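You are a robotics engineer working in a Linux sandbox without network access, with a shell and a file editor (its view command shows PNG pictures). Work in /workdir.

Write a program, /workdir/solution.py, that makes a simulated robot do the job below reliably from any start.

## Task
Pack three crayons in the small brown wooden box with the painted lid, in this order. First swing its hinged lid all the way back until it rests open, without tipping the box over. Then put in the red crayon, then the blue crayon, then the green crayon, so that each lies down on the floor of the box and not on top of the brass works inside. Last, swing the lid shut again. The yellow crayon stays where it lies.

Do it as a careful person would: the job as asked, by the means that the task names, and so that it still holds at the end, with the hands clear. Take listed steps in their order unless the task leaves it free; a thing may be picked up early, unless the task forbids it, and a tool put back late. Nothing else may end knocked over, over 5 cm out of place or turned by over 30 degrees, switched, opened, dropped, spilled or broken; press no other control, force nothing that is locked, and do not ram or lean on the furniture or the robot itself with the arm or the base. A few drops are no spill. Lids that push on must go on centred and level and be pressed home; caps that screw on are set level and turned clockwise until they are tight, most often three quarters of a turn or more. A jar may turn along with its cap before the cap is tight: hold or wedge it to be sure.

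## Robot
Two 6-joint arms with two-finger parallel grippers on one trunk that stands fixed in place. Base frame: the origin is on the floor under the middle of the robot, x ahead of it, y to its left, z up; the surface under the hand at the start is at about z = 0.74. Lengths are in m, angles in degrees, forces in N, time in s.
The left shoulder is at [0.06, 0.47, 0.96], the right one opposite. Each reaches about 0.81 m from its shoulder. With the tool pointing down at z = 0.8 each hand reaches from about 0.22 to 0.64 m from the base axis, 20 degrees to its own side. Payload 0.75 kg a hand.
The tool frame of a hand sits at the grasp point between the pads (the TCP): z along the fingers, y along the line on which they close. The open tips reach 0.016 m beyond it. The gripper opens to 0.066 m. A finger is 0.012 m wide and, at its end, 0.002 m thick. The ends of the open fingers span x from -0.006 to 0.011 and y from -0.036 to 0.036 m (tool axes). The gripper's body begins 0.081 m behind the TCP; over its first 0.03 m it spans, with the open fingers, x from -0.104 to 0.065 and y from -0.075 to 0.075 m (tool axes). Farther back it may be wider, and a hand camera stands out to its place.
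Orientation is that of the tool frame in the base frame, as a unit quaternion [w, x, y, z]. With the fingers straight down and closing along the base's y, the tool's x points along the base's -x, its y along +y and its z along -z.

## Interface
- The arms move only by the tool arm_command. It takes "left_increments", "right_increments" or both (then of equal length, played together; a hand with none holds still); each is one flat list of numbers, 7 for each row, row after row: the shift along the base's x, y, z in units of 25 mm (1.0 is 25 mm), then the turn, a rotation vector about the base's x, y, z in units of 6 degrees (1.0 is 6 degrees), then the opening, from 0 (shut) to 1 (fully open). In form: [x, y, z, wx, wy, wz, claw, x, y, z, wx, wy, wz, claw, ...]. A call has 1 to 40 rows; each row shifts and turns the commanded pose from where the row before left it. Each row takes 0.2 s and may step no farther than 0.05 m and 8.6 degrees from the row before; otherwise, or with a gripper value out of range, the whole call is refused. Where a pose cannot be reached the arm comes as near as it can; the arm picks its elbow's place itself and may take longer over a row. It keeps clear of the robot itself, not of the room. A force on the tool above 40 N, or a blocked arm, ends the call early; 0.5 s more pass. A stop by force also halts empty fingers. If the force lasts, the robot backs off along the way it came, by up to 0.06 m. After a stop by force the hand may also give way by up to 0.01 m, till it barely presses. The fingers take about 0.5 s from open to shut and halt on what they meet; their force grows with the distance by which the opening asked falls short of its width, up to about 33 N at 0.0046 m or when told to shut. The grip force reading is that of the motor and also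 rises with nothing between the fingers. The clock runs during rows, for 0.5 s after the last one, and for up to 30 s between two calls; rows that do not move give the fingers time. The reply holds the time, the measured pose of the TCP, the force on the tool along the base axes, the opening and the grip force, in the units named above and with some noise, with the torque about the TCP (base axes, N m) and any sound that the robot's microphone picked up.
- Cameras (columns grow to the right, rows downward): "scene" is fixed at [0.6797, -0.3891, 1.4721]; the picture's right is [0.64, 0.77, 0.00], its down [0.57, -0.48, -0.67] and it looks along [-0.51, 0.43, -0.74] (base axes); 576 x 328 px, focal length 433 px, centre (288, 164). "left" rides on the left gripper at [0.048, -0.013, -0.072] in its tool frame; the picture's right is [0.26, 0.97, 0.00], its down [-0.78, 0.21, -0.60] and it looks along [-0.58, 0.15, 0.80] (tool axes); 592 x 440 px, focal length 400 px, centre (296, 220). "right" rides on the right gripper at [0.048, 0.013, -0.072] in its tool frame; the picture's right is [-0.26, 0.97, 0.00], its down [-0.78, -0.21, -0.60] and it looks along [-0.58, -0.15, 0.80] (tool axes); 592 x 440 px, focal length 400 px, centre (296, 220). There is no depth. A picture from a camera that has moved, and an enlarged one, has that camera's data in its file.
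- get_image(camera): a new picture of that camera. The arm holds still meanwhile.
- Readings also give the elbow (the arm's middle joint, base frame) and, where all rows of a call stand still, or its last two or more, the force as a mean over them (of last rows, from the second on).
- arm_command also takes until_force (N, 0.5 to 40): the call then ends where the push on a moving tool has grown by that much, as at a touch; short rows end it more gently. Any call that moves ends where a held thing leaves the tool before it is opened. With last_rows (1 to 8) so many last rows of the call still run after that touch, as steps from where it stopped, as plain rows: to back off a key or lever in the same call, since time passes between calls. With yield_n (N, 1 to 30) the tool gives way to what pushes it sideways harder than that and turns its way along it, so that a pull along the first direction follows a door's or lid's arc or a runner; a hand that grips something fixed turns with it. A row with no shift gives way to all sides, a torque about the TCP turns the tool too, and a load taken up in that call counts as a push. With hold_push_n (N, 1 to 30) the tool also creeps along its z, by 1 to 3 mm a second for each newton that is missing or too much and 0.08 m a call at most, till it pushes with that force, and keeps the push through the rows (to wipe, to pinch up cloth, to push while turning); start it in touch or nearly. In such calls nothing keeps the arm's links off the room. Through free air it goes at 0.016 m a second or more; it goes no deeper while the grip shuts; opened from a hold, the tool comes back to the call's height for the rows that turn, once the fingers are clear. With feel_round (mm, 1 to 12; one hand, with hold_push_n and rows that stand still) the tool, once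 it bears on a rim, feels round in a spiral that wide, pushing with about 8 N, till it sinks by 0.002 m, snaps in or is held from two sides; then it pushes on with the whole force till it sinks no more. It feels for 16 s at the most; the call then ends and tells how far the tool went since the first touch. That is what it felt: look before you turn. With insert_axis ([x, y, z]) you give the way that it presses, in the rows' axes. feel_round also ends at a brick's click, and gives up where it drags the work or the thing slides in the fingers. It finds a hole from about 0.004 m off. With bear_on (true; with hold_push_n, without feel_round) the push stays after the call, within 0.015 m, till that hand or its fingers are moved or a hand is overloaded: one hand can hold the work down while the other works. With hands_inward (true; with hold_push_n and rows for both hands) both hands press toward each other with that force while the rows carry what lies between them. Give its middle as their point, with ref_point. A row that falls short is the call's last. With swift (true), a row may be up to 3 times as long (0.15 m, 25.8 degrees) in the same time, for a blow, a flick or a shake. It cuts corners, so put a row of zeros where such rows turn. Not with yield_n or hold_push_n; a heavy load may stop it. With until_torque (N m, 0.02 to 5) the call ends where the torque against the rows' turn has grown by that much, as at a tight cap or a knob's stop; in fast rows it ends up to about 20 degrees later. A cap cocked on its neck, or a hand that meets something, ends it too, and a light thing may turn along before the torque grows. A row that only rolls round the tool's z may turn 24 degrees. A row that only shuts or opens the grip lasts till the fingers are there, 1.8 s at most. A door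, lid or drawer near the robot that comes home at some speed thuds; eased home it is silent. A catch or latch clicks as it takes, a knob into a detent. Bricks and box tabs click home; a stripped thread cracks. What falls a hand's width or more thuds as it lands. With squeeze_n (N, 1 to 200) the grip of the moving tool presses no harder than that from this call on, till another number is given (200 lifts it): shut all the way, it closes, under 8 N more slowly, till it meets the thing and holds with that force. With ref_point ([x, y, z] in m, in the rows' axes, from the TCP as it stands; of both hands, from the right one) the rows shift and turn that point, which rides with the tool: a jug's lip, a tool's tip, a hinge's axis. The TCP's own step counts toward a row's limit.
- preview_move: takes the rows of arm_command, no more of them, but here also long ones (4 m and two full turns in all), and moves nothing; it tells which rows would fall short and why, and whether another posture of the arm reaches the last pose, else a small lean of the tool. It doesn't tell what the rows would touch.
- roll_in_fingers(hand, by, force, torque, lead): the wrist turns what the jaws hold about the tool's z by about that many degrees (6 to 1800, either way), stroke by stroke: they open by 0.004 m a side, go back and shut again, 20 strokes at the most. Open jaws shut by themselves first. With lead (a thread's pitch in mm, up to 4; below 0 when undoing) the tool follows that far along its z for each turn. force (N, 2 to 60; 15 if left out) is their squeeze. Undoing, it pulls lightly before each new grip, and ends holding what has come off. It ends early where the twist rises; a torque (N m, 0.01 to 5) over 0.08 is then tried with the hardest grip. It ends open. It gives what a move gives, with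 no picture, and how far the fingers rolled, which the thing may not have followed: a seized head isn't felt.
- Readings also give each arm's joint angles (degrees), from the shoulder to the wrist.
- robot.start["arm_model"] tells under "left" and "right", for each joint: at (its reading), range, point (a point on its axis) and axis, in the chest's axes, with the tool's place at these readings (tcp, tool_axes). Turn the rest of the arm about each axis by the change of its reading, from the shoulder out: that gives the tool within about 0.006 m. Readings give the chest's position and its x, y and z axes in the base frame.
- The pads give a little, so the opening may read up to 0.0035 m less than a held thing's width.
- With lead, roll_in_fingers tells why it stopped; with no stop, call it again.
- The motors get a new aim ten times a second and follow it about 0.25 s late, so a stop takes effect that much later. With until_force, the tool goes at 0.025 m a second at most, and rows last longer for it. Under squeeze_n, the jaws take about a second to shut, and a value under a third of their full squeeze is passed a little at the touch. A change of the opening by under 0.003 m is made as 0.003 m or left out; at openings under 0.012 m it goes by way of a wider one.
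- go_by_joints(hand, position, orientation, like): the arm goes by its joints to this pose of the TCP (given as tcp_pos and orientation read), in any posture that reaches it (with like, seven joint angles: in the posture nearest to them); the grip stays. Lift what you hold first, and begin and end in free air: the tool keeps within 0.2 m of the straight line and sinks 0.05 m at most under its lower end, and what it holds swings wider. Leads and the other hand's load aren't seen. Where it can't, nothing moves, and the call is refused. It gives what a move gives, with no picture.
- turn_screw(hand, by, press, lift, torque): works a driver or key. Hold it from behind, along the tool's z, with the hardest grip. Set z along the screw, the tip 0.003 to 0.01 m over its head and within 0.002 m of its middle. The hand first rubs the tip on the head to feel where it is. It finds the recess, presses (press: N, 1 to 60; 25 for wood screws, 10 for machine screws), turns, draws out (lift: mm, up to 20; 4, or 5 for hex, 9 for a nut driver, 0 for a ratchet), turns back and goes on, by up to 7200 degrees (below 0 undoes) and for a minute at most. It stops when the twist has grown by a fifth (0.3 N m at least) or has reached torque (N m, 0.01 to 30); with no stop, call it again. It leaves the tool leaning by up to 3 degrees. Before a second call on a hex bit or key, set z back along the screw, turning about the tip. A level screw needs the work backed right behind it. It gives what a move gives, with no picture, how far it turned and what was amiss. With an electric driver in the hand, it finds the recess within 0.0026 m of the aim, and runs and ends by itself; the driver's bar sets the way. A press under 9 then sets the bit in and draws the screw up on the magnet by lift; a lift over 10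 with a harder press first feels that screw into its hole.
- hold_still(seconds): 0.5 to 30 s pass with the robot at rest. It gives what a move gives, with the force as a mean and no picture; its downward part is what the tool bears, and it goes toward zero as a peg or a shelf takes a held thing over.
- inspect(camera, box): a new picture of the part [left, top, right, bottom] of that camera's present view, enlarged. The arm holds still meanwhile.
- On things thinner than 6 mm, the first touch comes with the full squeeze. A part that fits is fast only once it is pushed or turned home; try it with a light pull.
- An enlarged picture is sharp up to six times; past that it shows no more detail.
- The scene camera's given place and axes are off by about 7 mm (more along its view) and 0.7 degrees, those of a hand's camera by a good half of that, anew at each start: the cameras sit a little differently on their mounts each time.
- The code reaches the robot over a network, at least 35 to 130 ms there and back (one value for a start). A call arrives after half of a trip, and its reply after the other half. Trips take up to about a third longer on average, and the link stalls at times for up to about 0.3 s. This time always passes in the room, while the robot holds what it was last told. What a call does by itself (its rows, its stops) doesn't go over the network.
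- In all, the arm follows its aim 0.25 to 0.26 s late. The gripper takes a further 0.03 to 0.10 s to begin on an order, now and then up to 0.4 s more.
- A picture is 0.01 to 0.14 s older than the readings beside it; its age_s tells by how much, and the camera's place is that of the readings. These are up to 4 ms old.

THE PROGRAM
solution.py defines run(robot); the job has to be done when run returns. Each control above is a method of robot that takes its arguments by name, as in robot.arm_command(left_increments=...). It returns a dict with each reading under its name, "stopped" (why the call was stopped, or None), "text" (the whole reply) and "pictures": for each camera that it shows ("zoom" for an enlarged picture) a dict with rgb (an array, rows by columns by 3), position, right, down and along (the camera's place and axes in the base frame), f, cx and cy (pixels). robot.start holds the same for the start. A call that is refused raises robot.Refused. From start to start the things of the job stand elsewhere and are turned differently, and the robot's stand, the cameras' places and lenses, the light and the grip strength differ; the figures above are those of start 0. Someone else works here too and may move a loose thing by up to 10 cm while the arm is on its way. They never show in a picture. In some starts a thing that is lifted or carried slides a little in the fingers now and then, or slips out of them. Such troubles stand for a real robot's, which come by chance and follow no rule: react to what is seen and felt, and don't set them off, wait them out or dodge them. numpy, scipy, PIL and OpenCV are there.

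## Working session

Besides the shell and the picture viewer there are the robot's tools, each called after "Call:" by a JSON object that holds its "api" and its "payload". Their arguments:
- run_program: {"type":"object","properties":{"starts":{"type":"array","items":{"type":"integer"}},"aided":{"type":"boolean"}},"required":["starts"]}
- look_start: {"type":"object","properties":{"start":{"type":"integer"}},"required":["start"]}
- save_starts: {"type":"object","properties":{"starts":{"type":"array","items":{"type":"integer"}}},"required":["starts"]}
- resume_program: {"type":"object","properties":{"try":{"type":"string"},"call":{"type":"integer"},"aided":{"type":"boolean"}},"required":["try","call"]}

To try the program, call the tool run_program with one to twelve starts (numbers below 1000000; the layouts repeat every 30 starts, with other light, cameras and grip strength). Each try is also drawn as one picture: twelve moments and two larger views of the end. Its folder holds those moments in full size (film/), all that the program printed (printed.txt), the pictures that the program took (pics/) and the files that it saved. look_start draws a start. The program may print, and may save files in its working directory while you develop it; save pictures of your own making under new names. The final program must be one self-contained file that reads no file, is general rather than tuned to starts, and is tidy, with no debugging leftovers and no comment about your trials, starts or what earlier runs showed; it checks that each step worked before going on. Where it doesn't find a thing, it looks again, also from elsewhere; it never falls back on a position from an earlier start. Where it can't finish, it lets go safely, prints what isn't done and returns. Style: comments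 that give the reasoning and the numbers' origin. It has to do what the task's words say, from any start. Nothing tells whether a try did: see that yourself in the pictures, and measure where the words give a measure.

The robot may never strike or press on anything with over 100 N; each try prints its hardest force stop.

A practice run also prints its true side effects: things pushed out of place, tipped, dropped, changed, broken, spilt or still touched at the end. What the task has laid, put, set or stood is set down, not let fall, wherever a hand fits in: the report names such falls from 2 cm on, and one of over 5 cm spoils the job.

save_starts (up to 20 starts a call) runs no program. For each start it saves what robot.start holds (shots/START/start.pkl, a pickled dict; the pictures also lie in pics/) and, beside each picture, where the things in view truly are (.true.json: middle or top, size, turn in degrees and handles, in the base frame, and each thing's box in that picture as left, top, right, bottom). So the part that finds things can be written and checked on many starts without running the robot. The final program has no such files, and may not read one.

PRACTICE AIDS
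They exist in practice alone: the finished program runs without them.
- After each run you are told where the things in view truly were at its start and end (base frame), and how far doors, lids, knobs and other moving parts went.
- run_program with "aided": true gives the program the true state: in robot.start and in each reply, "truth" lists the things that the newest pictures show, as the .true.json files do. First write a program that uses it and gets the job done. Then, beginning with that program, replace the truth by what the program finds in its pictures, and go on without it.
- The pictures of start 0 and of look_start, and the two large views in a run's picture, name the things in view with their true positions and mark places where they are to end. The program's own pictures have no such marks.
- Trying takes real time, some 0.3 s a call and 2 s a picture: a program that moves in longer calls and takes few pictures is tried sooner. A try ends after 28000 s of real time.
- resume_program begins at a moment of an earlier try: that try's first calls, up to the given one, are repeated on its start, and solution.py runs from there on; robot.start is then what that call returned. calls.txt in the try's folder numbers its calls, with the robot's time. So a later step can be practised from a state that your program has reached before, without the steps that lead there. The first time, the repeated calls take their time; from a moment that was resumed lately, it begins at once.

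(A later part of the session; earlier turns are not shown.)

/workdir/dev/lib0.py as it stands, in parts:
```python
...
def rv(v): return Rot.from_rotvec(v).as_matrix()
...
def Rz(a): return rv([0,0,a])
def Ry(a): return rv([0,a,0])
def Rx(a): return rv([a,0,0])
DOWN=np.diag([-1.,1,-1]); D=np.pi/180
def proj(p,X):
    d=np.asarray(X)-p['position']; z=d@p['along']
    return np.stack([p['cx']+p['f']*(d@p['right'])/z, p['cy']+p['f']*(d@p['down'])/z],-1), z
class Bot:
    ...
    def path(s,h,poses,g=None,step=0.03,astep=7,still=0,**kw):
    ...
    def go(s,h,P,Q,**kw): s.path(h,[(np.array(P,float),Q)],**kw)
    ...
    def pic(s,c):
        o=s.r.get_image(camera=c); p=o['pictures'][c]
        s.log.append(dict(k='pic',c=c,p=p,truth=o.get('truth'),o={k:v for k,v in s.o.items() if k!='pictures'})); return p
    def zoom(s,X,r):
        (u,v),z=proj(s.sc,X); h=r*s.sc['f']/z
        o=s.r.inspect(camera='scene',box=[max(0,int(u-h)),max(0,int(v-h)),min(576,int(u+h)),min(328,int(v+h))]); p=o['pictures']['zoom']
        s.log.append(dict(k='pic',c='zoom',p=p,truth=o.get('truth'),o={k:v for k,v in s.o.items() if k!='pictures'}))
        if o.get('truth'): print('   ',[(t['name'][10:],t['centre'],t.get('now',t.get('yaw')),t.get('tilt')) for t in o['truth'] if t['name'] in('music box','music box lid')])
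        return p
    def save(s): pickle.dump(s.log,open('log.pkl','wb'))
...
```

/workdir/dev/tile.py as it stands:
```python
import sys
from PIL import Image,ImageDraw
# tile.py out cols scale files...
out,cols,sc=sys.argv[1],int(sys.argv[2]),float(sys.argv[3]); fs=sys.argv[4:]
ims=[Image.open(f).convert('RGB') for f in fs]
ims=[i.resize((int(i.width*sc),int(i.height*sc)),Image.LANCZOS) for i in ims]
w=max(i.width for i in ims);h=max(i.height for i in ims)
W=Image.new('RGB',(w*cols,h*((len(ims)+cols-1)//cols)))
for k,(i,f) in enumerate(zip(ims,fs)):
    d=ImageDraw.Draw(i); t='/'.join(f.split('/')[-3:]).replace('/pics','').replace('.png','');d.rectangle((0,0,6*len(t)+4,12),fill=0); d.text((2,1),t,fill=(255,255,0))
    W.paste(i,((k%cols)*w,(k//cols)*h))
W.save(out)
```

View /workdir/tmp/a.png

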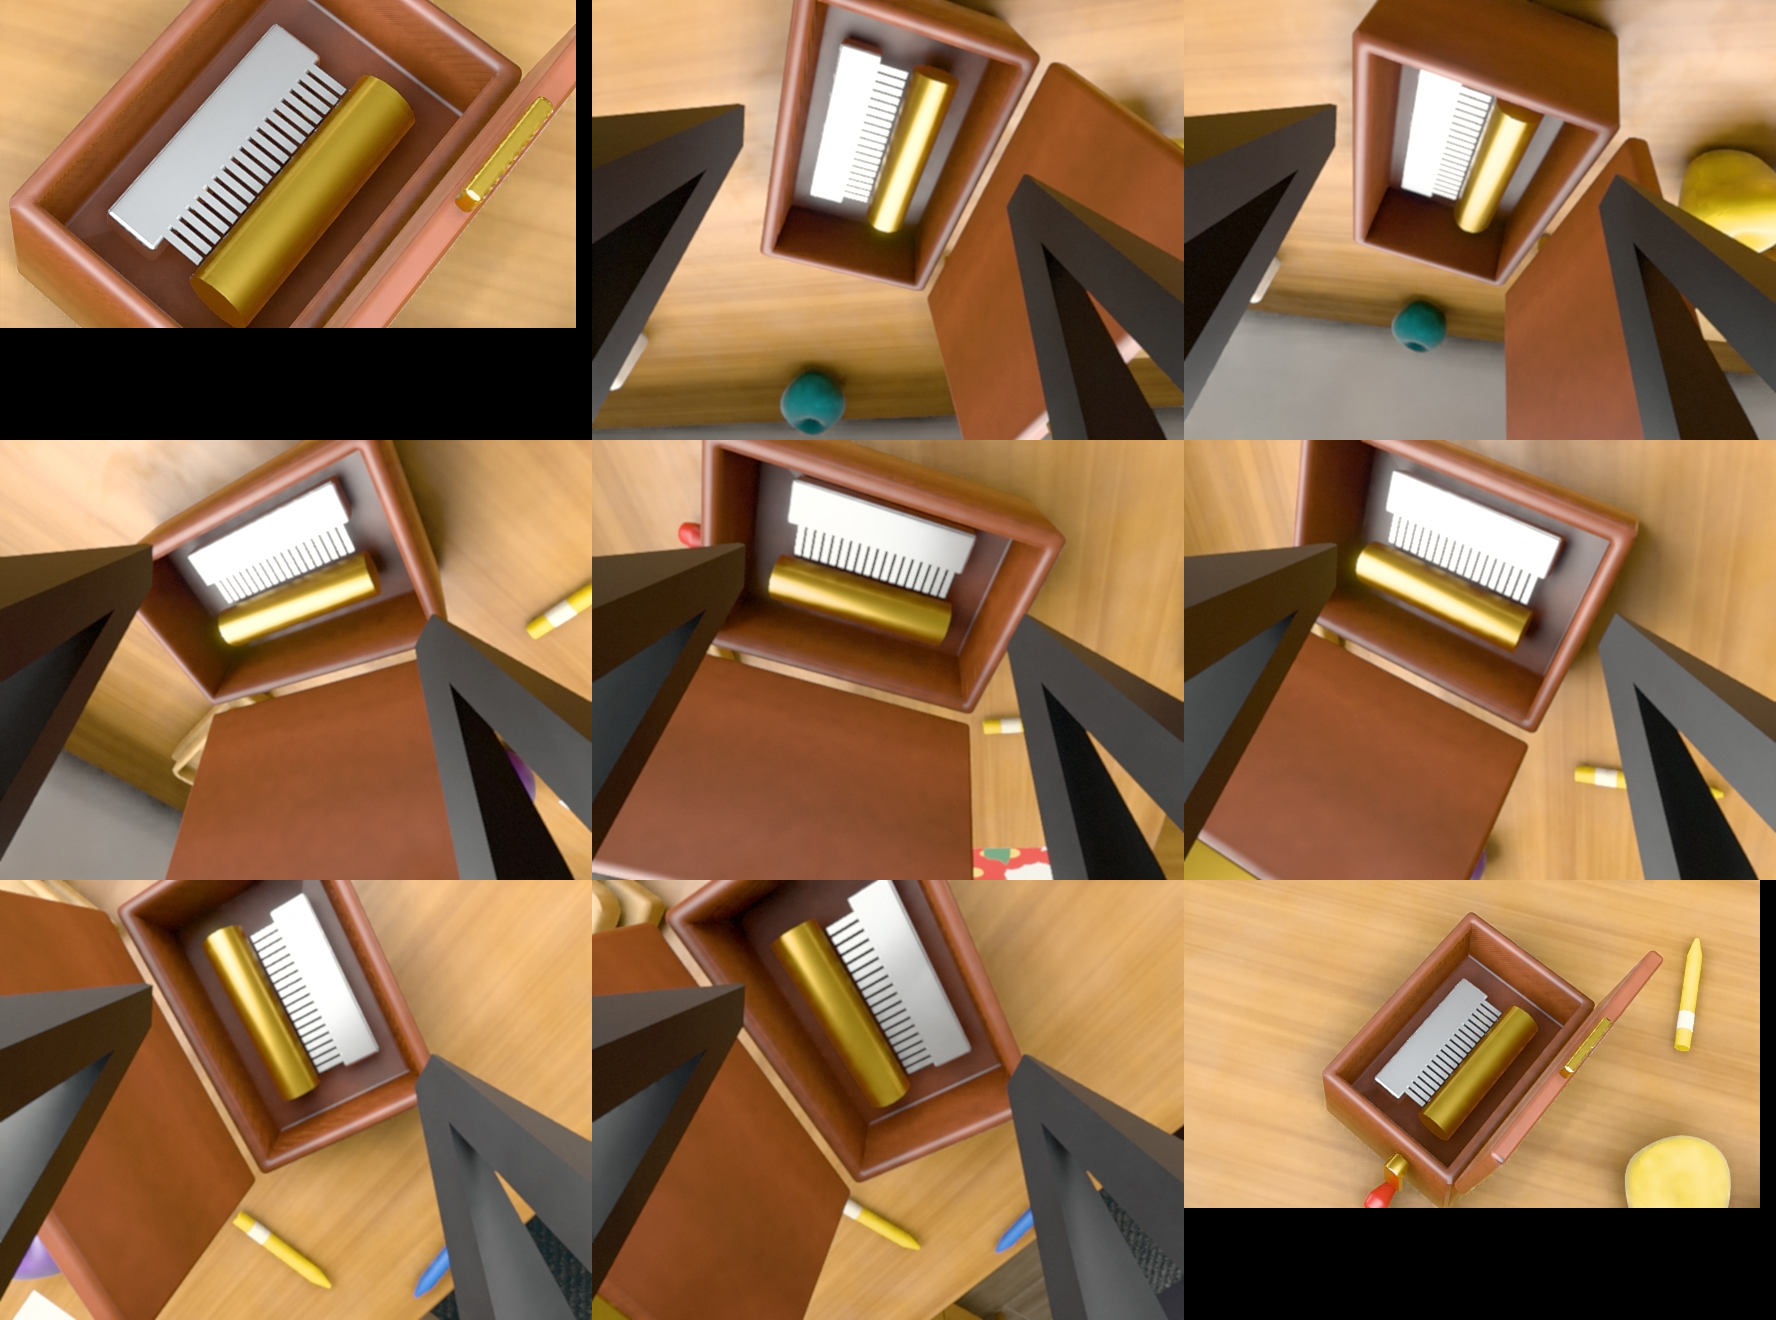

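```bash
cd /workdir; cat > dev/ba0.py <<'E'
import sys; sys.path.insert(0,'dev')
from lib0 import *
from scipy.optimize import least_squares
L=[l['p'] for l in pickle.load(open('runs/007_start11/log.pkl','rb')) if l['k']=='pic']
c,B=np.array([0.487,0.118,0.74]),Rz(-25*D)
obs={0:dict(A=(274,25),B=(320,59),C=(108,212),D=(152,249),E=(346,91),F=(196,264),fp=(10,203),bm=(521,70)),
8:dict(fm=(287,32),fp=(140,193),bp=(266,300),bm=(410,121),A=(281,99),B=(304,117),C=(191,201),D=(214,219),G=(287,75)),
1:dict(A=(251,45),B=(288,52),C=(219,195),D=(248,202),E=(315,72),F=(274,203),fp=(170,251),bp=(331,290),bm=(447,57)),
3:dict(A=(333,42),B=(351,76),C=(188,118),D=(207,146),E=(354,111),F=(229,163),bp=(214,264),G=(358,10)),
5:dict(C=(210,31),D=(202,71),A=(376,97),B=(360,139),F=(205,102),E=(342,163),fm=(455,86),bm=(351,291),G=(424,101),H=(361,218)),
6:dict(C=(303,13),D=(271,31),A=(378,171),B=(345,186),F=(251,55),E=(321,193),bp=(119,29),bm=(265,293),G=(399,182),H=(281,240)),
7:dict(A=(379,174),B=(342,187),D=(256,20),F=(234,48),E=(318,193),bp=(74,36),bm=(266,301),G=(399,191),H=(278,244))}
K=dict(fp=(.079,-.054,.068),fm=(-.079,-.054,.068),bp=(.079,.054,.068),bm=(-.079,.054,.068))
N='ABCDEFGH'
def res(x):
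    P=dict(K); P.update({n:x[3*i:3*i+3] for i,n in enumerate(N)}); r=[]
    for j,(i,o) in enumerate(obs.items()):
        e=x[24+6*j:30+6*j]
        for n,uv in o.items(): r+=list(proj(L[i],c+B@(rv(e[3:])@P[n]+e[:3]))[0]-uv)
        r+=list(e[:3]/0.012)+list(e[3:]/(0.04 if i not in(0,8) else 0.015))
    return np.array(r)
x=least_squares(res,np.zeros(24+6*len(obs)),loss='soft_l1')
print(np.abs(x.fun).mean())
for i,n in enumerate(N): print(n,np.round(x.x[3*i:3*i+3]*1000,1))
print(np.round(x.x[24:].reshape(-1,6)*[1000,1000,1000,57,57,57],1))
E
python3 dev/ba0.py
```

```text
0.832018467254593
A [-48.8 -33.6  33.1]
B [-49.8 -12.3  30. ]
C [ 50.2 -33.6  34.2]
D [ 50.1 -12.7  34.3]
E [-44.8   3.7  33.4]
F [44.1  3.3 35.1]
G [-66.8 -40.8  31.7]
H [-67.6  43.   13.8]
[[ 2.7 -9.4 -7.4  0.1 -0.4  0.8]
 [ 1.8 -8.8 -8.4  1.1 -0.2  0.8]
 [-5.4  5.2  2.1  2.   2.  -0.3]
 [-2.5  4.8  0.9  2.1  0.5 -0.5]
 [-2.3  4.5  0.8  3.2  0.9 -0.5]
 [-1.8  6.5  0.8  2.8 -1.  -1.4]
 [-1.8  7.4  3.9  2.9  0.6 -1.1]]
```

```bash
cd /workdir; cat runs/006_start11/calls.txt | tr '\n' ';'; cat > solution.py <<'E'
import sys; sys.path.insert(0,'/workdir/dev')
from lib0 import *
def run(robot):
    robot.start.update(robot.hold_still(seconds=0.5)); robot.start['pictures']=robot.get_image(camera='scene')['pictures']
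    b=Bot(robot); c,B=np.array([0.487,0.118,0.74]),Rz(-25*D)
    h='left'
    b.path(h,[],g=1,still=1)
    for i in range(4):
        b.zoom(c+[0,0,0.06],0.11); print(robot.hold_still(seconds=[0.5,1,5,5][i]).keys())
E
```

```text
1 2.8 s arm_command;2 5.4 s arm_command;3 7.2 s arm_command;4 8.2 s arm_command;5 9.2 s arm_command;6 9.3 s get_image;7 10.5 s arm_command;8 11.6 s arm_command;9 12.8 s arm_command;10 13.8 s arm_command;11 13.9 s get_image;12 14.0 s inspect;13 17.6 s arm_command;14 17.7 s get_image;15 17.8 s inspect;16 20.4 s arm_command;17 20.5 s inspect;18 23.1 s arm_command;19 23.2 s inspect;20 25.9 s arm_command;21 26.0 s inspect;22 28.6 s arm_command;23 28.7 s inspect;24 28.8 s get_image;25 31.3 s arm_command;26 32.5 s arm_command;27 32.6 s get_image;28 35.8 s arm_command;29 35.9 s get_image;30 38.5 s arm_command;31 38.6 s inspect;
```

Call:
{"api": "resume_program", "payload": {"try": "006_start11", "call": 17, "aided": true}}

```text
start 11: the program ran to its end; ended at 37 s after 11 calls; force stops 0; side effects: none; picture: runs/008_start11/film.png
truly, at the start (base frame, m): music box lid middle [0.493, 0.111, 0.816], turned to -0.0 degrees (shut 0.0, open 100.0); wax crayon middle [0.341, -0.172, 0.745], turned 160.0 degrees; music box middle [0.494, 0.112, 0.775], turned -25.0 degrees; wax crayon middle [0.288, 0.188, 0.745], turned 8.0 degrees; wax crayon middle [0.3, -0.005, 0.745], turned -91.0 degrees; sewing run button middle [0.555, -0.26, 0.93], slid to -0.0 (shut 0.0, open 0.003); sewing needle bar middle [0.604, -0.255, 0.875], slid to 0.0004 (shut 0.0, open 0.022); presser foot middle [0.621, -0.214, 0.858], slid to 0.0003 (shut 0.0, open 0.016); wax crayon middle [0.38, 0.27, 0.745], turned 90.0 degrees; music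 box crank middle [0.589, 0.088, 0.769], turned to -0.0 degrees (shut 0.0, open 360.0); wool ball middle [0.533, 0.274, 0.764], turned 91.0 degrees; wool ball middle [0.531, 0.368, 0.767], turned 90.0 degrees; sewing machine middle [0.603, -0.365, 0.876], turned -90.0 degrees
truly, at the end (base frame, m): music box lid middle [0.487, 0.125, 0.839], turned to 23.8 degrees (shut 0.0, open 100.0); wax crayon middle [0.341, -0.172, 0.745], turned 160.0 degrees; music box middle [0.484, 0.12, 0.775], turned -28.0 degrees; wax crayon middle [0.288, 0.188, 0.745], turned 8.0 degrees; music box crank middle [0.578, 0.092, 0.769], turned to -0.0 degrees (shut 0.0, open 360.0); wool ball middle [0.533, 0.274, 0.764], turned 91.0 degrees; wax crayon middle [0.38, 0.27, 0.745], turned 90.0 degrees; wool ball middle [0.531, 0.368, 0.767], turned 90.0 degrees; presser foot middle [0.621, -0.214, 0.858], slid to 0.0003 (shut 0.0, open 0.016); wool winder middle [0.68, 0.295, 0.765], turned -90.0 degrees; wool ball middle [0.78, -0.001, 0.767], turned 90.0 degrees; sewing run button middle [0.555, -0.26, 0.93], slid to -0.0 (shut 0.0, open 0.003); winder cone middle [0.68, 0.35, 0.825], turned to 0.0 degrees (shut 0.0, open 360.0); wool winder crank middle [0.628, 0.405, 0.795], turned to 0.0 degrees (shut 0.0, open 360.0); stitch dial middle [0.535, -0.515, 0.9], turned to 0.0 degrees (shut 0.0, open 180.0); sewing machine middle [0.603, -0.365, 0.876], turned -90.0 degrees
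truly, parts that move: music box lid turns from 0 (shut) to 100 (open) degrees: -0 at the start, -0 to 23.8 on the way, 23.8 at the end; sewing run button slides from 0 (shut) to 3 (open) mm: -0 at the start, -0 to -0 on the way, -0 at the end; sewing needle bar slides from 0 (shut) to 22 (open) mm: 0.4 at the start, 0.4 to 0.4 on the way, 0.4 at the end; presser foot slides from 0 (shut) to 16 (open) mm: 0.3 at the start, 0.3 to 0.3 on the way, 0.3 at the end; music box crank turns from 0 (shut) to 360 (open) degrees: -0 at the start, -0 to -0 on the way, -0 at the end; winder cone turns from 0 (shut) to 360 (open) degrees: 0 at the start, 0 to 0 on the way, 0 at the end; wool winder crank turns from 0 (shut) to 360 (open) degrees: 0 at the start, 0 to 0 on the way, 0 at the end; stitch dial turns from 0 (shut) to 180 (open) degrees: 0 at the start, 0 to 0 on the way, 0 at the end
t=22.8 left at [0.4625 0.0736 0.8746] err [ 2.1 -0.2  3.2] [-0.7 -0.3  0.5] F [23.8, -23.8, -1.3] w 0.0656 gf 0.1 q [44.8, 52.3, 0.0, 42.0, -0.7, 88.1, 107.4] []
    [('lid', [0.487, 0.125, 0.839], 23.8, None), ('', [0.484, 0.12, 0.775], -28.0, 0)]
dict_keys(['stopped', 'text', 'time', 'left_tcp_pos', 'left_orientation', 'left_contact_force', 'left_mean force', 'left_moment', 'left_grip_width', 'left_gripper_force', 'left_joint angles', 'left_elbow', 'right_tcp_pos', 'right_orientation', 'right_contact_force', 'right_mean force', 'right_moment', 'right_grip_width', 'right_gripper_force', 'right_joint angles', 'right_elbow', 'chest position', 'chest axes', 'truth', 'pictures'])
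    [('lid', [0.487, 0.125, 0.839], 23.8, None), ('', [0.484, 0.12, 0.775], -28.0, 0)]
dict_keys(['stopped', 'text', 'time', 'left_tcp_pos', 'left_orientation', 'left_contact_force', 'left_mean force', 'left_moment', 'left_grip_width', 'left_gripper_force', 'left_joint angles', 'left_elbow', 'right_tcp_pos', 'right_orientation', 'right_contact_force', 'right_mean force', 'right_moment', 'right_grip_width', 'right_gripper_force', 'right_joint angles', 'right_elbow', 'chest position', 'chest axes', 'truth', 'pictures'])
    [('lid', [0.487, 0.125, 0.839], 23.8, None), ('', [0.484, 0.12, 0.775], -28.0, 0)]
dict_keys(['stopped', 'text', 'time', 'left_tcp_pos', 'left_orientation', 'left_contact_force', 'left_mean force', 'left_moment', 'left_grip_width', 'left_gripper_force', 'left_joint angles', 'left_elbow', 'right_tcp_pos', 'right_orientation', 'right_contact_force', 'right_mean force', 'right_moment', 'right_grip_width', 'right_gripper_force', 'right_joint angles', 'right_elbow', 'chest position', 'chest axes', 'truth', 'pictures'])
    [('lid', [0.487, 0.125, 0.839], 23.8, None), ('', [0.484, 0.12, 0.775], -28.0, 0)]
dict_keys(['stopped', 'text', 'time', 'left_tcp_pos', 'left_orientation', 'left_contact_force', 'left_mean force', 'left_moment', 'left_grip_width', 'left_gripper_force', 'left_joint angles', 'left_elbow', 'right_tcp_pos', 'right_orientation', 'right_contact_force', 'right_mean force', 'right_moment', 'right_grip_width', 'right_gripper_force', 'right_joint angles', 'right_elbow', 'chest position', 'chest axes', 'truth', 'pictures'])
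```

```bash
cd /workdir; cat > solution.py <<'E'
import sys; sys.path.insert(0,'/workdir/dev')
from lib0 import *
def run(robot):
    robot.start.update(robot.hold_still(seconds=0.5)); robot.start['pictures']=robot.get_image(camera='scene')['pictures']
    b=Bot(robot); c,B=np.array([0.487,0.118,0.74]),Rz(-25*D)
    h='left'
    def sync(P,Q):
        x,y,z,w=Rot.from_matrix(Q).as_quat()
        b.o=robot.go_by_joints(hand=h,position=list(map(float,P)),orientation=[w,x,y,z]); b.cmd[h]=(np.array(P),Q); print('gbj',b.o['time'],b.o[h+'_tcp_pos'],P)
    def report():
        o=robot.get_image(camera='scene')
        print('  CR',[(np.round(B.T@(t['centre']-c)*1000),t['yaw'],t['tilt'],t['foot_top_z']) for t in o['truth'] if t['name']=='wax crayon'])
    tip=np.array([0.002,0,0.011])
    for (x,y,yaw),off,gam,beta,tgt in [((0.288,0.188,8),0.03,25,22,(0.03,0.040,0.046)),((0.3,-0.005,-91),0,0,22,(0,0.040,0.05)),((0.38,0.27,90),0,0,10,(0,-0.015,0.048))]:
        Q=Rz((yaw-90)*D)@DOWN
        if Q[0,0]>0.5: Q=Rz(np.pi)@Q
        P=np.array([x,y,0.745])-Q@(tip+[off,0,0])
        sync(P+[0,0,0.2],Q)
        b.go(h,P+[0,0,0.04],Q,g=0.7,still=1); b.pic(h)
        b.go(h,P+[0,0,-0.014],Q,step=0.008,still=2); b.pic(h)
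        b.path(h,[],g=0,still=1,squeeze_n=15); b.pic(h); b.zoom(P,0.06)
        b.go(h,P+[0,0,0.25],Q)
        Q=B@Rx(beta*D)@Ry(-gam*D)@DOWN
        P=c+B@tgt-Q@tip
        b.go(h,P+B@[0,-0.06,0.17],Q)
        b.path(h,[(P+B@[0,-0.01,0.07],Q)],step=0.01,still=2); b.pic(h); b.zoom(c+[0,0,0.04],0.07)
        b.path(h,[(P+B@[0,0,0.04],Q),(P-[0,0,0.005],Q)],step=0.005,still=3); b.pic(h); b.zoom(c+[0,0,0.04],0.07); report()
        b.path(h,[],g=0.25,still=3);b.pic(h)
        b.go(h,P+B@[0,-0.06,0.17],Q,step=0.015); b.path(h,[],g=1,still=1)
        b.go(h,c+B@[-0.08,0.02,0.22],B@DOWN);b.pic(h)
        b.go(h,[0.3,0.2,1.0],DOWN); b.zoom(c+[0,0,0.04],0.07); report()
    b.save()
E
```

```text
(no output)
```

Call:
{"api": "resume_program", "payload": {"try": "006_start11", "call": 30, "aided": true}}

```text
start 11: the program ran to its end; ended at 142 s after 80 calls; force stops 2, the hardest at 46 N; side effects: wax crayon n4 was pushed out of place; wax crayon n4 was to be left alone; picture: runs/009_start11/film.png
truly, at the start (base frame, m): music box lid middle [0.493, 0.111, 0.816], turned to -0.0 degrees (shut 0.0, open 100.0); wax crayon middle [0.341, -0.172, 0.745], turned 160.0 degrees; music box middle [0.494, 0.112, 0.775], turned -25.0 degrees; wax crayon middle [0.288, 0.188, 0.745], turned 8.0 degrees; wax crayon middle [0.3, -0.005, 0.745], turned -91.0 degrees; sewing run button middle [0.555, -0.26, 0.93], slid to -0.0 (shut 0.0, open 0.003); sewing needle bar middle [0.604, -0.255, 0.875], slid to 0.0004 (shut 0.0, open 0.022); presser foot middle [0.621, -0.214, 0.858], slid to 0.0003 (shut 0.0, open 0.016); wax crayon middle [0.38, 0.27, 0.745], turned 90.0 degrees; music box crank middle [0.589, 0.088, 0.769], turned to -0.0 degrees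 (shut 0.0, open 360.0); wool ball middle [0.533, 0.274, 0.764], turned 91.0 degrees; wool ball middle [0.531, 0.368, 0.767], turned 90.0 degrees; sewing machine middle [0.603, -0.365, 0.876], turned -90.0 degrees
truly, at the end (base frame, m): music box lid middle [0.509, 0.178, 0.866], turned to 100.0 degrees (shut 0.0, open 100.0); wax crayon middle [0.341, -0.172, 0.745], turned 160.0 degrees; music box middle [0.474, 0.117, 0.775], turned -29.0 degrees; wax crayon middle [0.5, 0.149, 0.765], turned 60.0 degrees; wax crayon middle [0.299, -0.002, 0.745], turned -93.0 degrees; wax crayon middle [0.466, 0.116, 0.779], turned 47.0 degrees; music box barrel middle [0.483, 0.132, 0.778], turned to -0.7 degrees (shut 0.0, open 360.0); wool ball middle [0.533, 0.274, 0.764], turned 91.0 degrees; sewing run button middle [0.555, -0.26, 0.93], slid to -0.0 (shut 0.0, open 0.003); wool ball middle [0.531, 0.368, 0.767], turned 90.0 degrees; music box crank middle [0.567, 0.086, 0.769], turned to -2.8 degrees (shut 0.0, open 360.0); stitch dial middle [0.535, -0.515, 0.9], turned to 0.0 degrees (shut 0.0, open 180.0); sewing machine middle [0.603, -0.365, 0.876], turned -90.0 degrees; cotton patch middle [0.42, 0.55, 0.74], its own corners [[0.32, 0.65, 0.74], [0.32, 0.45, 0.74], [0.52, 0.45, 0.74], [0.52, 0.65, 0.74]], 100% lying open; winder cone middle [0.68, 0.35, 0.825], turned to 0.0 degrees (shut 0.0, open 360.0); sewing machine switch middle [0.506, -0.515, 0.77], turned to -10.0 degrees (shut -10.0, open 10.0)
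truly, parts that move: music box lid turns from 0 (shut) to 100 (open) degrees: -0 at the start, -0 to 100 on the way, 100 at the end; sewing run button slides from 0 (shut) to 3 (open) mm: -0 at the start, -0 to -0 on the way, -0 at the end; sewing needle bar slides from 0 (shut) to 22 (open) mm: 0.4 at the start, 0.4 to 0.4 on the way, 0.4 at the end; presser foot slides from 0 (shut) to 16 (open) mm: 0.3 at the start, 0.3 to 0.3 on the way, 0.3 at the end; music box crank turns from 0 (shut) to 360 (open) degrees: -0 at the start, -4.2 to 2.9 on the way, -2.8 at the end; stitch dial turns from 0 (shut) to 180 (open) degrees: 0 at the start, 0 to 0 on the way, 0 at the end; music box barrel turns from 0 (shut) to 360 (open) degrees: -0 at the start, -1.1 to 0.7 on the way, -0.7 at the end; sewing machine switch turns from -10 (shut) to 10 (open) degrees: -10 at the start, -10 to -10 on the way, -10 at the end
0.2, 80.6, 31.3] ['stops so far: 2, the hardest at 46 N']
t=122.8 left at [0.4519 0.0748 0.9732] err [-4.4 27.3  4.4] [-1.7  0.6  3. ] F [-6.0, 6.9, -1.1] w 0.0096 gf 18.6 q [47.9, 57.0, 0.0, 14.0, -8.0, 112.2, 23.0] ['left hand out of reach, approached as far as the arm can: row 8 (row 8: the arm is stretched; short by 0.03 m and 3.0 degrees)', 'stops so far: 2, the hardest at 46 N']
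t=126.2 left at [0.4661 0.1205 0.8527] err [-11.3  27.7 -16.1] [-0.3  2.   2.8] F [20.2, -20.8, -1.7] w 0.0096 gf 18.5 q [43.6, 47.2, 0.0, 56.3, -7.7, 81.6, 22.7] ['stops so far: 2, the hardest at 46 N']
    [('lid', [0.508, 0.177, 0.866], 100.0, None), ('', [0.474, 0.115, 0.775], -29.0, 0)]
t=131.0 left at [0.4727 0.1251 0.8068] err [-9.  23.3 13. ] [-2.3 -0.2  2.8] F [1.8, -2.8, 10.0] w 0.0096 gf 18.9 q [42.8, 48.5, 0.0, 63.0, -8.2, 70.5, 23.5] ['stops so far: 2, the hardest at 46 N']
    [('lid', [0.509, 0.18, 0.866], 100.0, None), ('', [0.474, 0.116, 0.776], -29.0, 1)]
  CR [(array([ -10., -325.,    5.]), 160.0, 0, [0.74, 0.751]), (array([-1., 33., 26.]), 60.0, 1, [0.76, 0.771]), (array([-120., -188.,    5.]), -93.0, 0, [0.74, 0.751]), (array([-17.,  -1.,  56.]), 69.0, 7, [0.788, 0.803])]
t=133.2 left at [0.4711 0.1241 0.8068] err [-10.6  22.3  13. ] [-2.4  0.1  2.6] F [-11.7, 9.1, -0.5] w 0.0164 gf 0.0 q [42.9, 48.5, 0.0, 62.9, -8.1, 70.7, 23.4] ['stops so far: 2, the hardest at 46 N']
t=136.5 left at [0.4495 0.0737 0.9739] err [-6.8 26.2  5.1] [-1.8  0.   2.7] F [-14.5, 17.5, -4.8] w 0.0164 gf 0.0 q [48.3, 53.8, 0.0, 20.3, -8.2, 108.8, 23.7] ['stops so far: 2, the hardest at 46 N']
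t=138.2 left at [0.4495 0.0738 0.9746] err [-6.8 26.3  5.8] [-1.8  0.   2.9] F [8.5, -9.9, 5.1] w 0.066 gf 0.1 q [48.3, 53.8, 0.0, 20.1, -8.1, 109.0, 23.7] ['stops so far: 2, the hardest at 46 N']
t=139.8 left at [0.4161 0.1946 0.9516] err [-6.8 24.7 -8.4] [-0.2  1.8  3. ] F [14.8, -11.5, 0.9] w 0.066 gf 0.1 q [37.2, 20.9, 0.0, 82.2, 1.3, 78.2, 14.9] ['stops so far: 2, the hardest at 46 N']
t=141.5 left at [0.2992 0.2227 0.9993] err [-0.8 22.7 -0.7] [-0.9  0.2  2.9] F [10.5, -9.5, 1.3] w 0.066 gf 0.0 q [45.5, -2.0, 0.0, 104.0, 0.9, 77.5, 48.1] ['stops so far: 2, the hardest at 46 N']
    [('lid', [0.509, 0.178, 0.866], 100.0, None), ('', [0.474, 0.117, 0.775], -29.0, 0)]
  CR [(array([ -10., -325.,    5.]), 160.0, 0, [0.74, 0.751]), (array([-1., 34., 25.]), 60.0, 0, [0.76, 0.771]), (array([-120., -188.,    5.]), -93.0, 0, [0.74, 0.751]), (array([-18., -11.,  39.]), 47.0, 90, [0.774, 0.784])]
```

```bash
cd /workdir; sed 's/ q \[[^]]*\]//' runs/009_start11/printed.txt | grep -v lid | head -30 | cut -c1-250; python3 dev/tile.py tmp/a.png 4 0.75 $(ls runs/009_start11/pics/*.png | grep -v 'scene\|000_' | head -11)  $(ls runs/009_start11/pics/*.png | grep -v 'scene\|000_' | sed -n '18p;21,22p;32,33p')
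```

```text
gbj 41.3 [0.2924, 0.1577, 0.9558] [0.29245354 0.15631142 0.956     ]
t=43.4 left at [0.2945 0.1581 0.7953] err [ 2.   1.8 -0.7] [ 0.1  0.2 -0.1] F [2.0, -2.7, 5.3] w 0.0476 gf 0.0 []
STOP stopped in row 9 (left hand): the force on the tool passed its limit at 46 N (the readings are from after the stop); the commanded pose is now the measured one
t=45.7 left at [0.2937 0.1579 0.7558] err [ 1.2  1.6 13.8] [-0.2 -0.1  0.8] F [-2.9, 2.9, 1.3] w 0.0474 gf 0.0 ['stops so far: 1, the hardest at 46 N', 'stopped in row 9 (left hand): the force on the tool passed its limit at 46 N (the readings are fr
t=48.7 left at [0.2938 0.1581 0.7559] err [0.1 0.2 0.1] [ 0.1  0.1 -0.2] F [-1.4, 2.4, -0.4] w 0.0096 gf 19.4 ['stops so far: 1, the hardest at 46 N']
t=51.3 left at [0.2943 0.1547 0.9942] err [  1.8  -1.6 -11.8] [1.  0.8 0.2] F [0.4, 0.8, -8.7] w 0.0096 gf 19.5 ['stops so far: 1, the hardest at 46 N']
t=53.8 left at [0.502  0.0812 0.9625] err [ 0.5 -3.5 -3.5] [ 0.9 -0.1 -0.6] F [-15.4, 18.7, -4.6] w 0.0096 gf 18.4 ['stops so far: 1, the hardest at 46 N']
t=57.2 left at [0.5245 0.1255 0.8707] err [ 1.9 -4.5  4.7] [ 0.6 -0.5 -0.3] F [0.9, -3.7, 4.9] w 0.0096 gf 19.1 ['stops so far: 1, the hardest at 46 N']
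t=62.0 left at [0.5308 0.1347 0.8072] err [ 4.  -4.4 16.2] [ 0.5 -1.4 -0.6] F [-8.1, 3.7, 16.1] w 0.0094 gf 18.6 ['stops so far: 1, the hardest at 46 N']
  CR [(array([ -10., -325.,    5.]), 160.0, 0, [0.74, 0.751]), (array([ 3., 38., 50.]), 65.0, 25, [0.774, 0.806]), (array([-117., -191.,    5.]), -91.0, 0, [0.74, 0.751]), (array([-161.,   93.,    5.]), 90.0, 0, [0.74, 0.751])]
t=64.6 left at [0.5325 0.1357 0.8085] err [ 5.7 -3.4 17.5] [ 1.  -1.8 -0.8] F [1.1, -1.7, 0.7] w 0.015 gf 0.1 ['stops so far: 1, the hardest at 46 N']
t=67.9 left at [0.5034 0.0821 0.939 ] err [  1.9  -2.6 -27. ] [ 2.7  1.2 -0.1] F [-0.1, 1.6, -8.9] w 0.0164 gf 0.0 ['stops so far: 1, the hardest at 46 N']
t=69.5 left at [0.503  0.0814 0.9407] err [  1.5  -3.3 -25.3] [ 2.6  1.  -0.2] F [-0.2, 1.0, -8.0] w 0.0656 gf 0.1 ['stops so far: 1, the hardest at 46 N']
t=71.2 left at [0.4267 0.1647 0.9471] err [  3.8  -5.2 -12.9] [1.8 0.3 0. ] F [15.4, -14.4, -0.2] w 0.0656 gf 0.0 ['stops so far: 1, the hardest at 46 N']
t=73.0 left at [0.3096 0.1951 0.9968] err [ 9.6 -4.9 -3.2] [ 1.6  0.  -0.1] F [10.0, -11.7, 0.5] w 0.0656 gf 0.0 ['stops so far: 1, the hardest at 46 N']
  CR [(array([ -10., -325.,    5.]), 160.0, 0, [0.74, 0.751]), (array([ 1., 39., 25.]), 58.0, 0, [0.76, 0.771]), (array([-117., -191.,    5.]), -91.0, 0, [0.74, 0.751]), (array([-161.,   93.,    5.]), 90.0, 0, [0.74, 0.751])]
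gbj 74.9 [0.3024, -0.0015, 0.9487] [ 0.3019997 -0.0050349  0.956    ]
t=76.9 left at [ 0.3021 -0.0022  0.7923] err [ 0.1  2.8 -3.7] [0.2 0.2 0.2] F [2.1, -3.2, 4.6] w 0.046 gf 0.1 ['stops so far: 1, the hardest at 46 N']
t=79.4 left at [ 0.3027 -0.0039  0.7562] err [ 0.7  1.1 14.2] [0.  0.1 0.7] F [-4.3, 9.7, 26.3] w 0.0478 gf 5.3 ['stops so far: 1, the hardest at 46 N']
t=85.1 left at [0.3031 0.0015 0.7556] err [ 1.1  6.5 13.6] [1.1 0.2 1.1] F [-6.3, 18.9, 32.4] w 0.0356 gf 12.6 ['stops so far: 1, the hardest at 46 N']
t=87.7 left at [ 0.3019 -0.0051  0.9817] err [ -0.1  -0.1 -24.3] [2.2 1.  0.1] F [-3.8, 7.6, -7.0] w 0.0 gf 25.6 ['stops so far: 1, the hardest at 46 N']
t=89.3 left at [0.3996 0.0494 0.9814] err [-79.  -45.9  11.2] [-9.3  2.6 10.4] F [0.5, -1.0, 4.4] w 0.0 gf 25.4 ['left hand out of reach, approached as far as the arm can: row 5 (row 5: the arm is stretched; short by 0.031 m and 5.0 degrees)', 'stops
t=92.7 left at [0.4173 0.101  0.8607] err [-82.4 -39.6  -9.5] [-7.3  3.8 10.6] F [16.1, -20.9, -2.1] w 0.0 gf 26.1 ['stops so far: 1, the hardest at 46 N']
t=97.6 left at [0.4267 0.1093 0.8159] err [-77.3 -40.4  20.7] [-9.3  2.  10.1] F [-1.4, 1.5, 15.6] w 0.0 gf 25.6 ['stops so far: 1, the hardest at 46 N']
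  CR [(array([ -10., -325.,    5.]), 160.0, 0, [0.74, 0.751]), (array([ 1., 39., 25.]), 58.0, 0, [0.76, 0.771]), (array([-120., -188.,    5.]), -93.0, 0, [0.74, 0.751]), (array([-161.,   93.,    5.]), 90.0, 0, [0.74, 0.751])]
t=100.1 left at [0.4286 0.111  0.817 ] err [-75.4 -38.7  21.8] [-9.3  1.8 10. ] F [5.7, -5.0, 3.5] w 0.0156 gf 0.0 ['stops so far: 1, the hardest at 46 N']
t=103.5 left at [0.3998 0.0557 0.9764] err [-78.8 -39.6   6.2] [-8.8  2.9 10.3] F [-15.9, 23.7, -7.0] w 0.016 gf 0.0 ['stops so far: 1, the hardest at 46 N']
t=105.8 left at [0.3993 0.0558 0.971 ] err [-79.3 -39.5   0.8] [-8.3  3.2 10.2] F [-8.8, 14.2, -8.6] w 0.066 gf 0.0 ['stops so far: 1, the hardest at 46 N']
t=107.3 left at [0.3422 0.1295 0.9562] err [-80.7 -40.4  -3.8] [-5.3  6.9 10.3] F [13.0, -14.6, 1.0] w 0.066 gf 0.1 ['stops so far: 1, the hardest at 46 N']
t=109.0 left at [0.2228 0.1559 1.0062] err [-77.2 -44.1   6.2] [-8.   2.6 10. ] F [7.4, -12.3, 0.4] w 0.066 gf 0.1 ['stops so far: 1, the hardest at 46 N']
```

View /workdir/tmp/a.png

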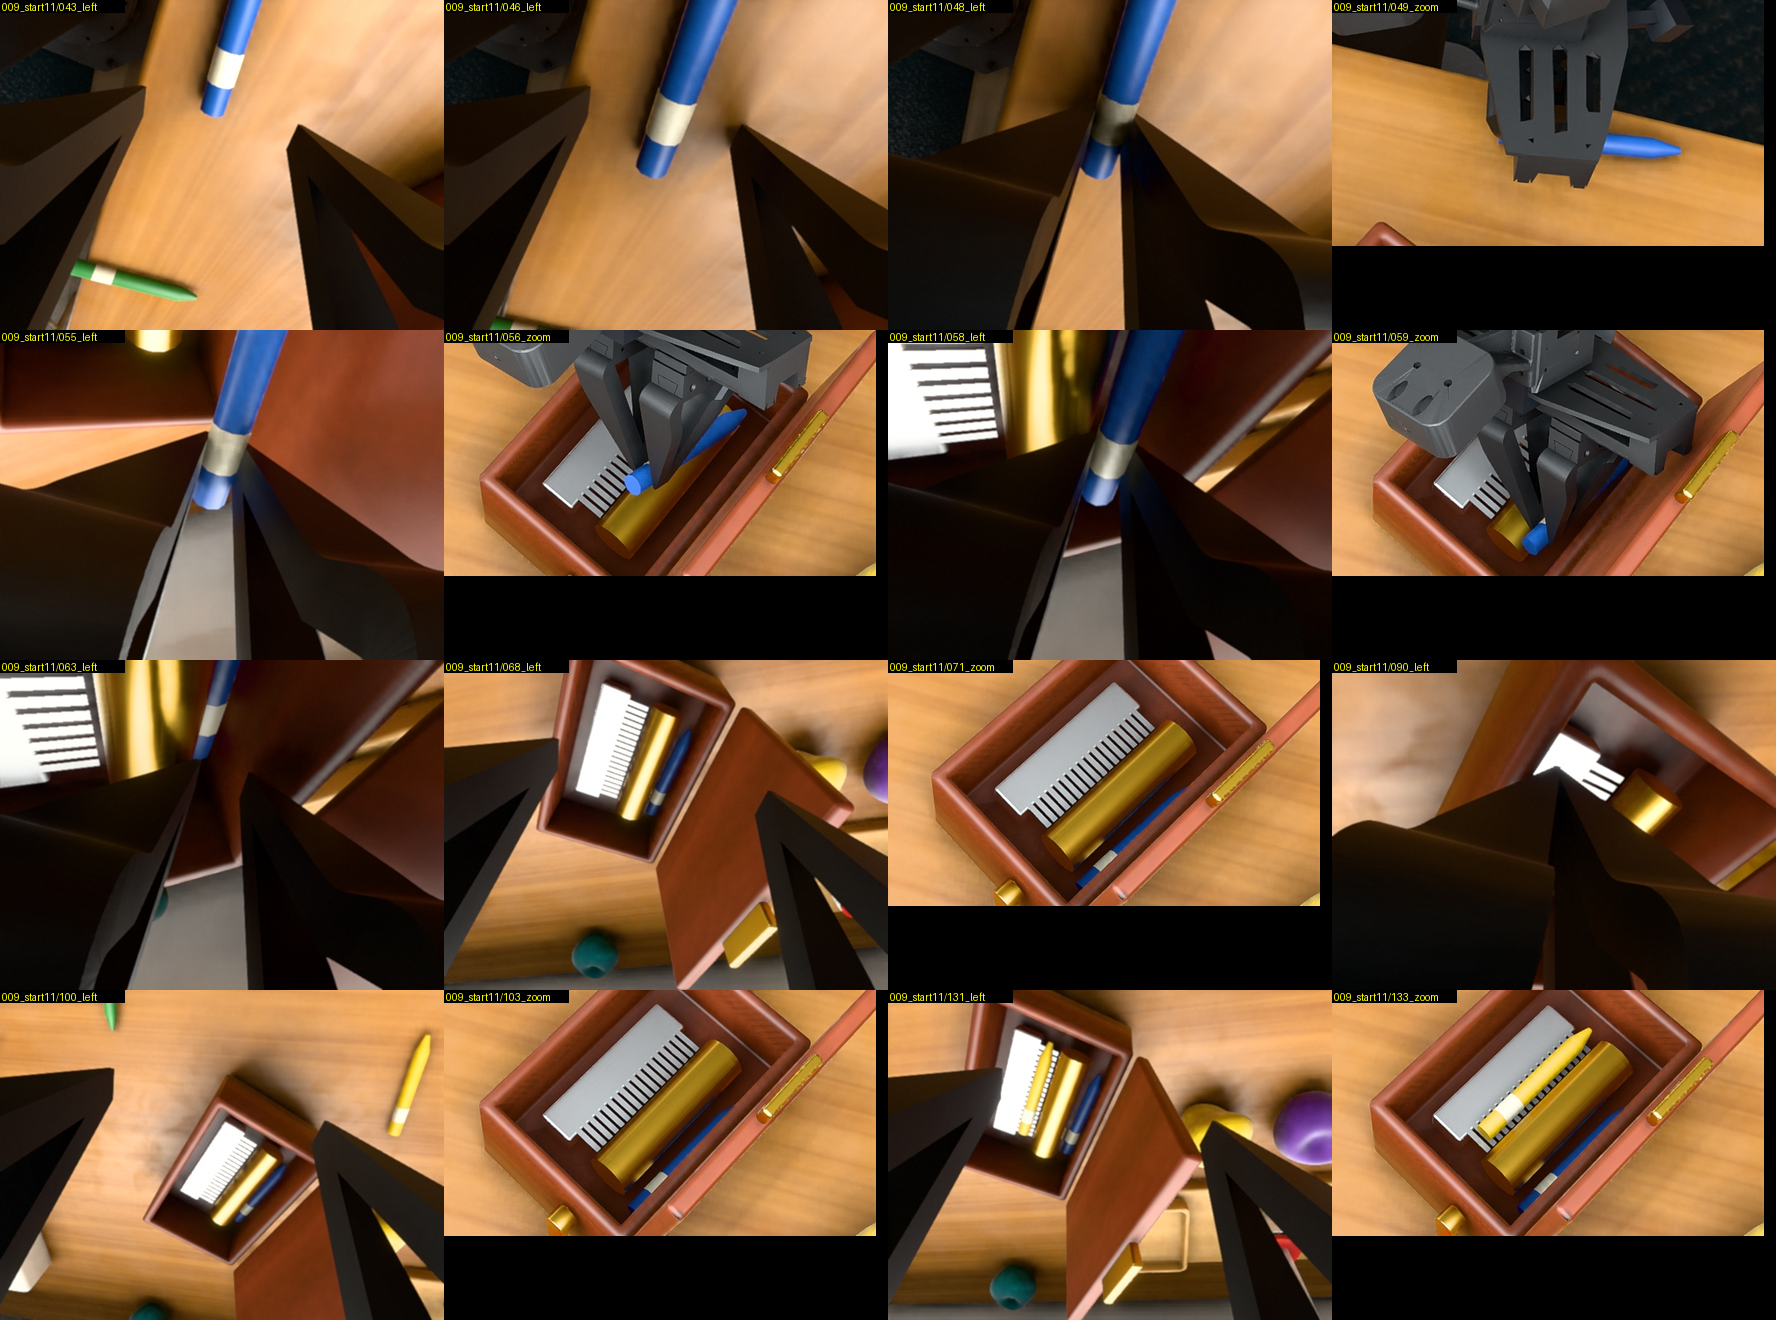

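```bash
cd /workdir
python3 - <<'E'
import pickle,numpy as np,cv2
from PIL import Image
fs=['shots/4/pics/000_left.png','runs/004_start15/pics/005_left.png','shots/4/pics/000_right.png']
ims=[]
for f in fs[:1]+fs[2:]:
    im=np.array(Image.open(f).convert('RGB')); im=(255*(im/255)**0.5).astype(np.uint8)
    im=cv2.resize(im,None,fx=1.5,fy=1.5,interpolation=cv2.INTER_CUBIC); ims.append(im)
a=np.hstack(ims)
ims=[]
for f in ['runs/004_start15/pics/005_left.png','runs/004_start15/pics/007_left.png']:
    im=np.array(Image.open(f).convert('RGB')); im=(255*(im/255)**0.5).astype(np.uint8)
    im=cv2.resize(im,None,fx=1.5,fy=1.5,interpolation=cv2.INTER_CUBIC); ims.append(im)
Image.fromarray(np.vstack([a,np.hstack(ims)])).save('tmp/a.png')
for s in range(30):
    d=pickle.load(open(f'shots/{s}/start.pkl','rb')); print(d['pictures']['left']['f'],d['pictures']['right']['f'],d['pictures']['left']['rgb'].shape,end='; ')
import sys; sys.path.insert(0,'dev')
from lib0 import *
for s in (0,1,2,3):
  d=pickle.load(open(f'shots/{s}/start.pkl','rb'))
  for h in('left','right'):
    p=d['pictures'][h]; R=np.array(d['arm_model'][h]['tool_axes']).T
    print(h,np.round(R.T@(p['position']-d[h+'_tcp_pos']),4),np.round(R.T@p['right'],4),np.round(R.T@p['along'],4))
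E
```

```text
400.4 400.4 (440, 592, 3); 400.4 400.4 (440, 592, 3); 400.4 400.4 (440, 592, 3); 400.4 400.4 (440, 592, 3); 400.4 400.4 (440, 592, 3); 400.4 400.4 (440, 592, 3); 400.4 400.4 (440, 592, 3); 400.4 400.4 (440, 592, 3); 400.4 400.4 (440, 592, 3); 400.4 400.4 (440, 592, 3); 400.4 400.4 (440, 592, 3); 400.4 400.4 (440, 592, 3); 400.4 400.4 (440, 592, 3); 400.4 400.4 (440, 592, 3); 400.4 400.4 (440, 592, 3); 400.4 400.4 (440, 592, 3); 400.4 400.4 (440, 592, 3); 400.4 400.4 (440, 592, 3); 400.4 400.4 (440, 592, 3); 400.4 400.4 (440, 592, 3); 400.4 400.4 (440, 592, 3); 400.4 400.4 (440, 592, 3); 400.4 400.4 (440, 592, 3); 400.4 400.4 (440, 592, 3); 400.4 400.4 (440, 592, 3); 400.4 400.4 (440, 592, 3); 400.4 400.4 (440, 592, 3); 400.4 400.4 (440, 592, 3); 400.4 400.4 (440, 592, 3); 400.4 400.4 (440, 592, 3); left [ 0.0482 -0.0125 -0.0725] [0.2546 0.9671 0.001 ] [-0.5768  0.151   0.8027]
right [ 0.0481  0.012  -0.0723] [-0.2573  0.9664  0.001 ] [-0.5762 -0.1542  0.8027]
left [ 0.0482 -0.0131 -0.0727] [0.2564 0.9665 0.    ] [-0.5765  0.1529  0.8025]
right [ 0.0494  0.0134 -0.0731] [-2.556e-01  9.668e-01  2.000e-04] [-0.5764 -0.1525  0.8028]
left [ 0.0483 -0.0127 -0.0725] [0.2562 0.9667 0.0011] [-0.5784  0.1525  0.8013]
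right [ 0.0476  0.0133 -0.0731] [-0.256   0.9667 -0.    ] [-0.578  -0.153   0.8014]
left [ 0.0479 -0.0128 -0.0729] [0.2555 0.9669 0.0011] [-0.577   0.1516  0.8026]
right [ 0.0497  0.0122 -0.0731] [-2.562e-01  9.666e-01  8.000e-04] [-0.5765 -0.1535  0.8025]
```

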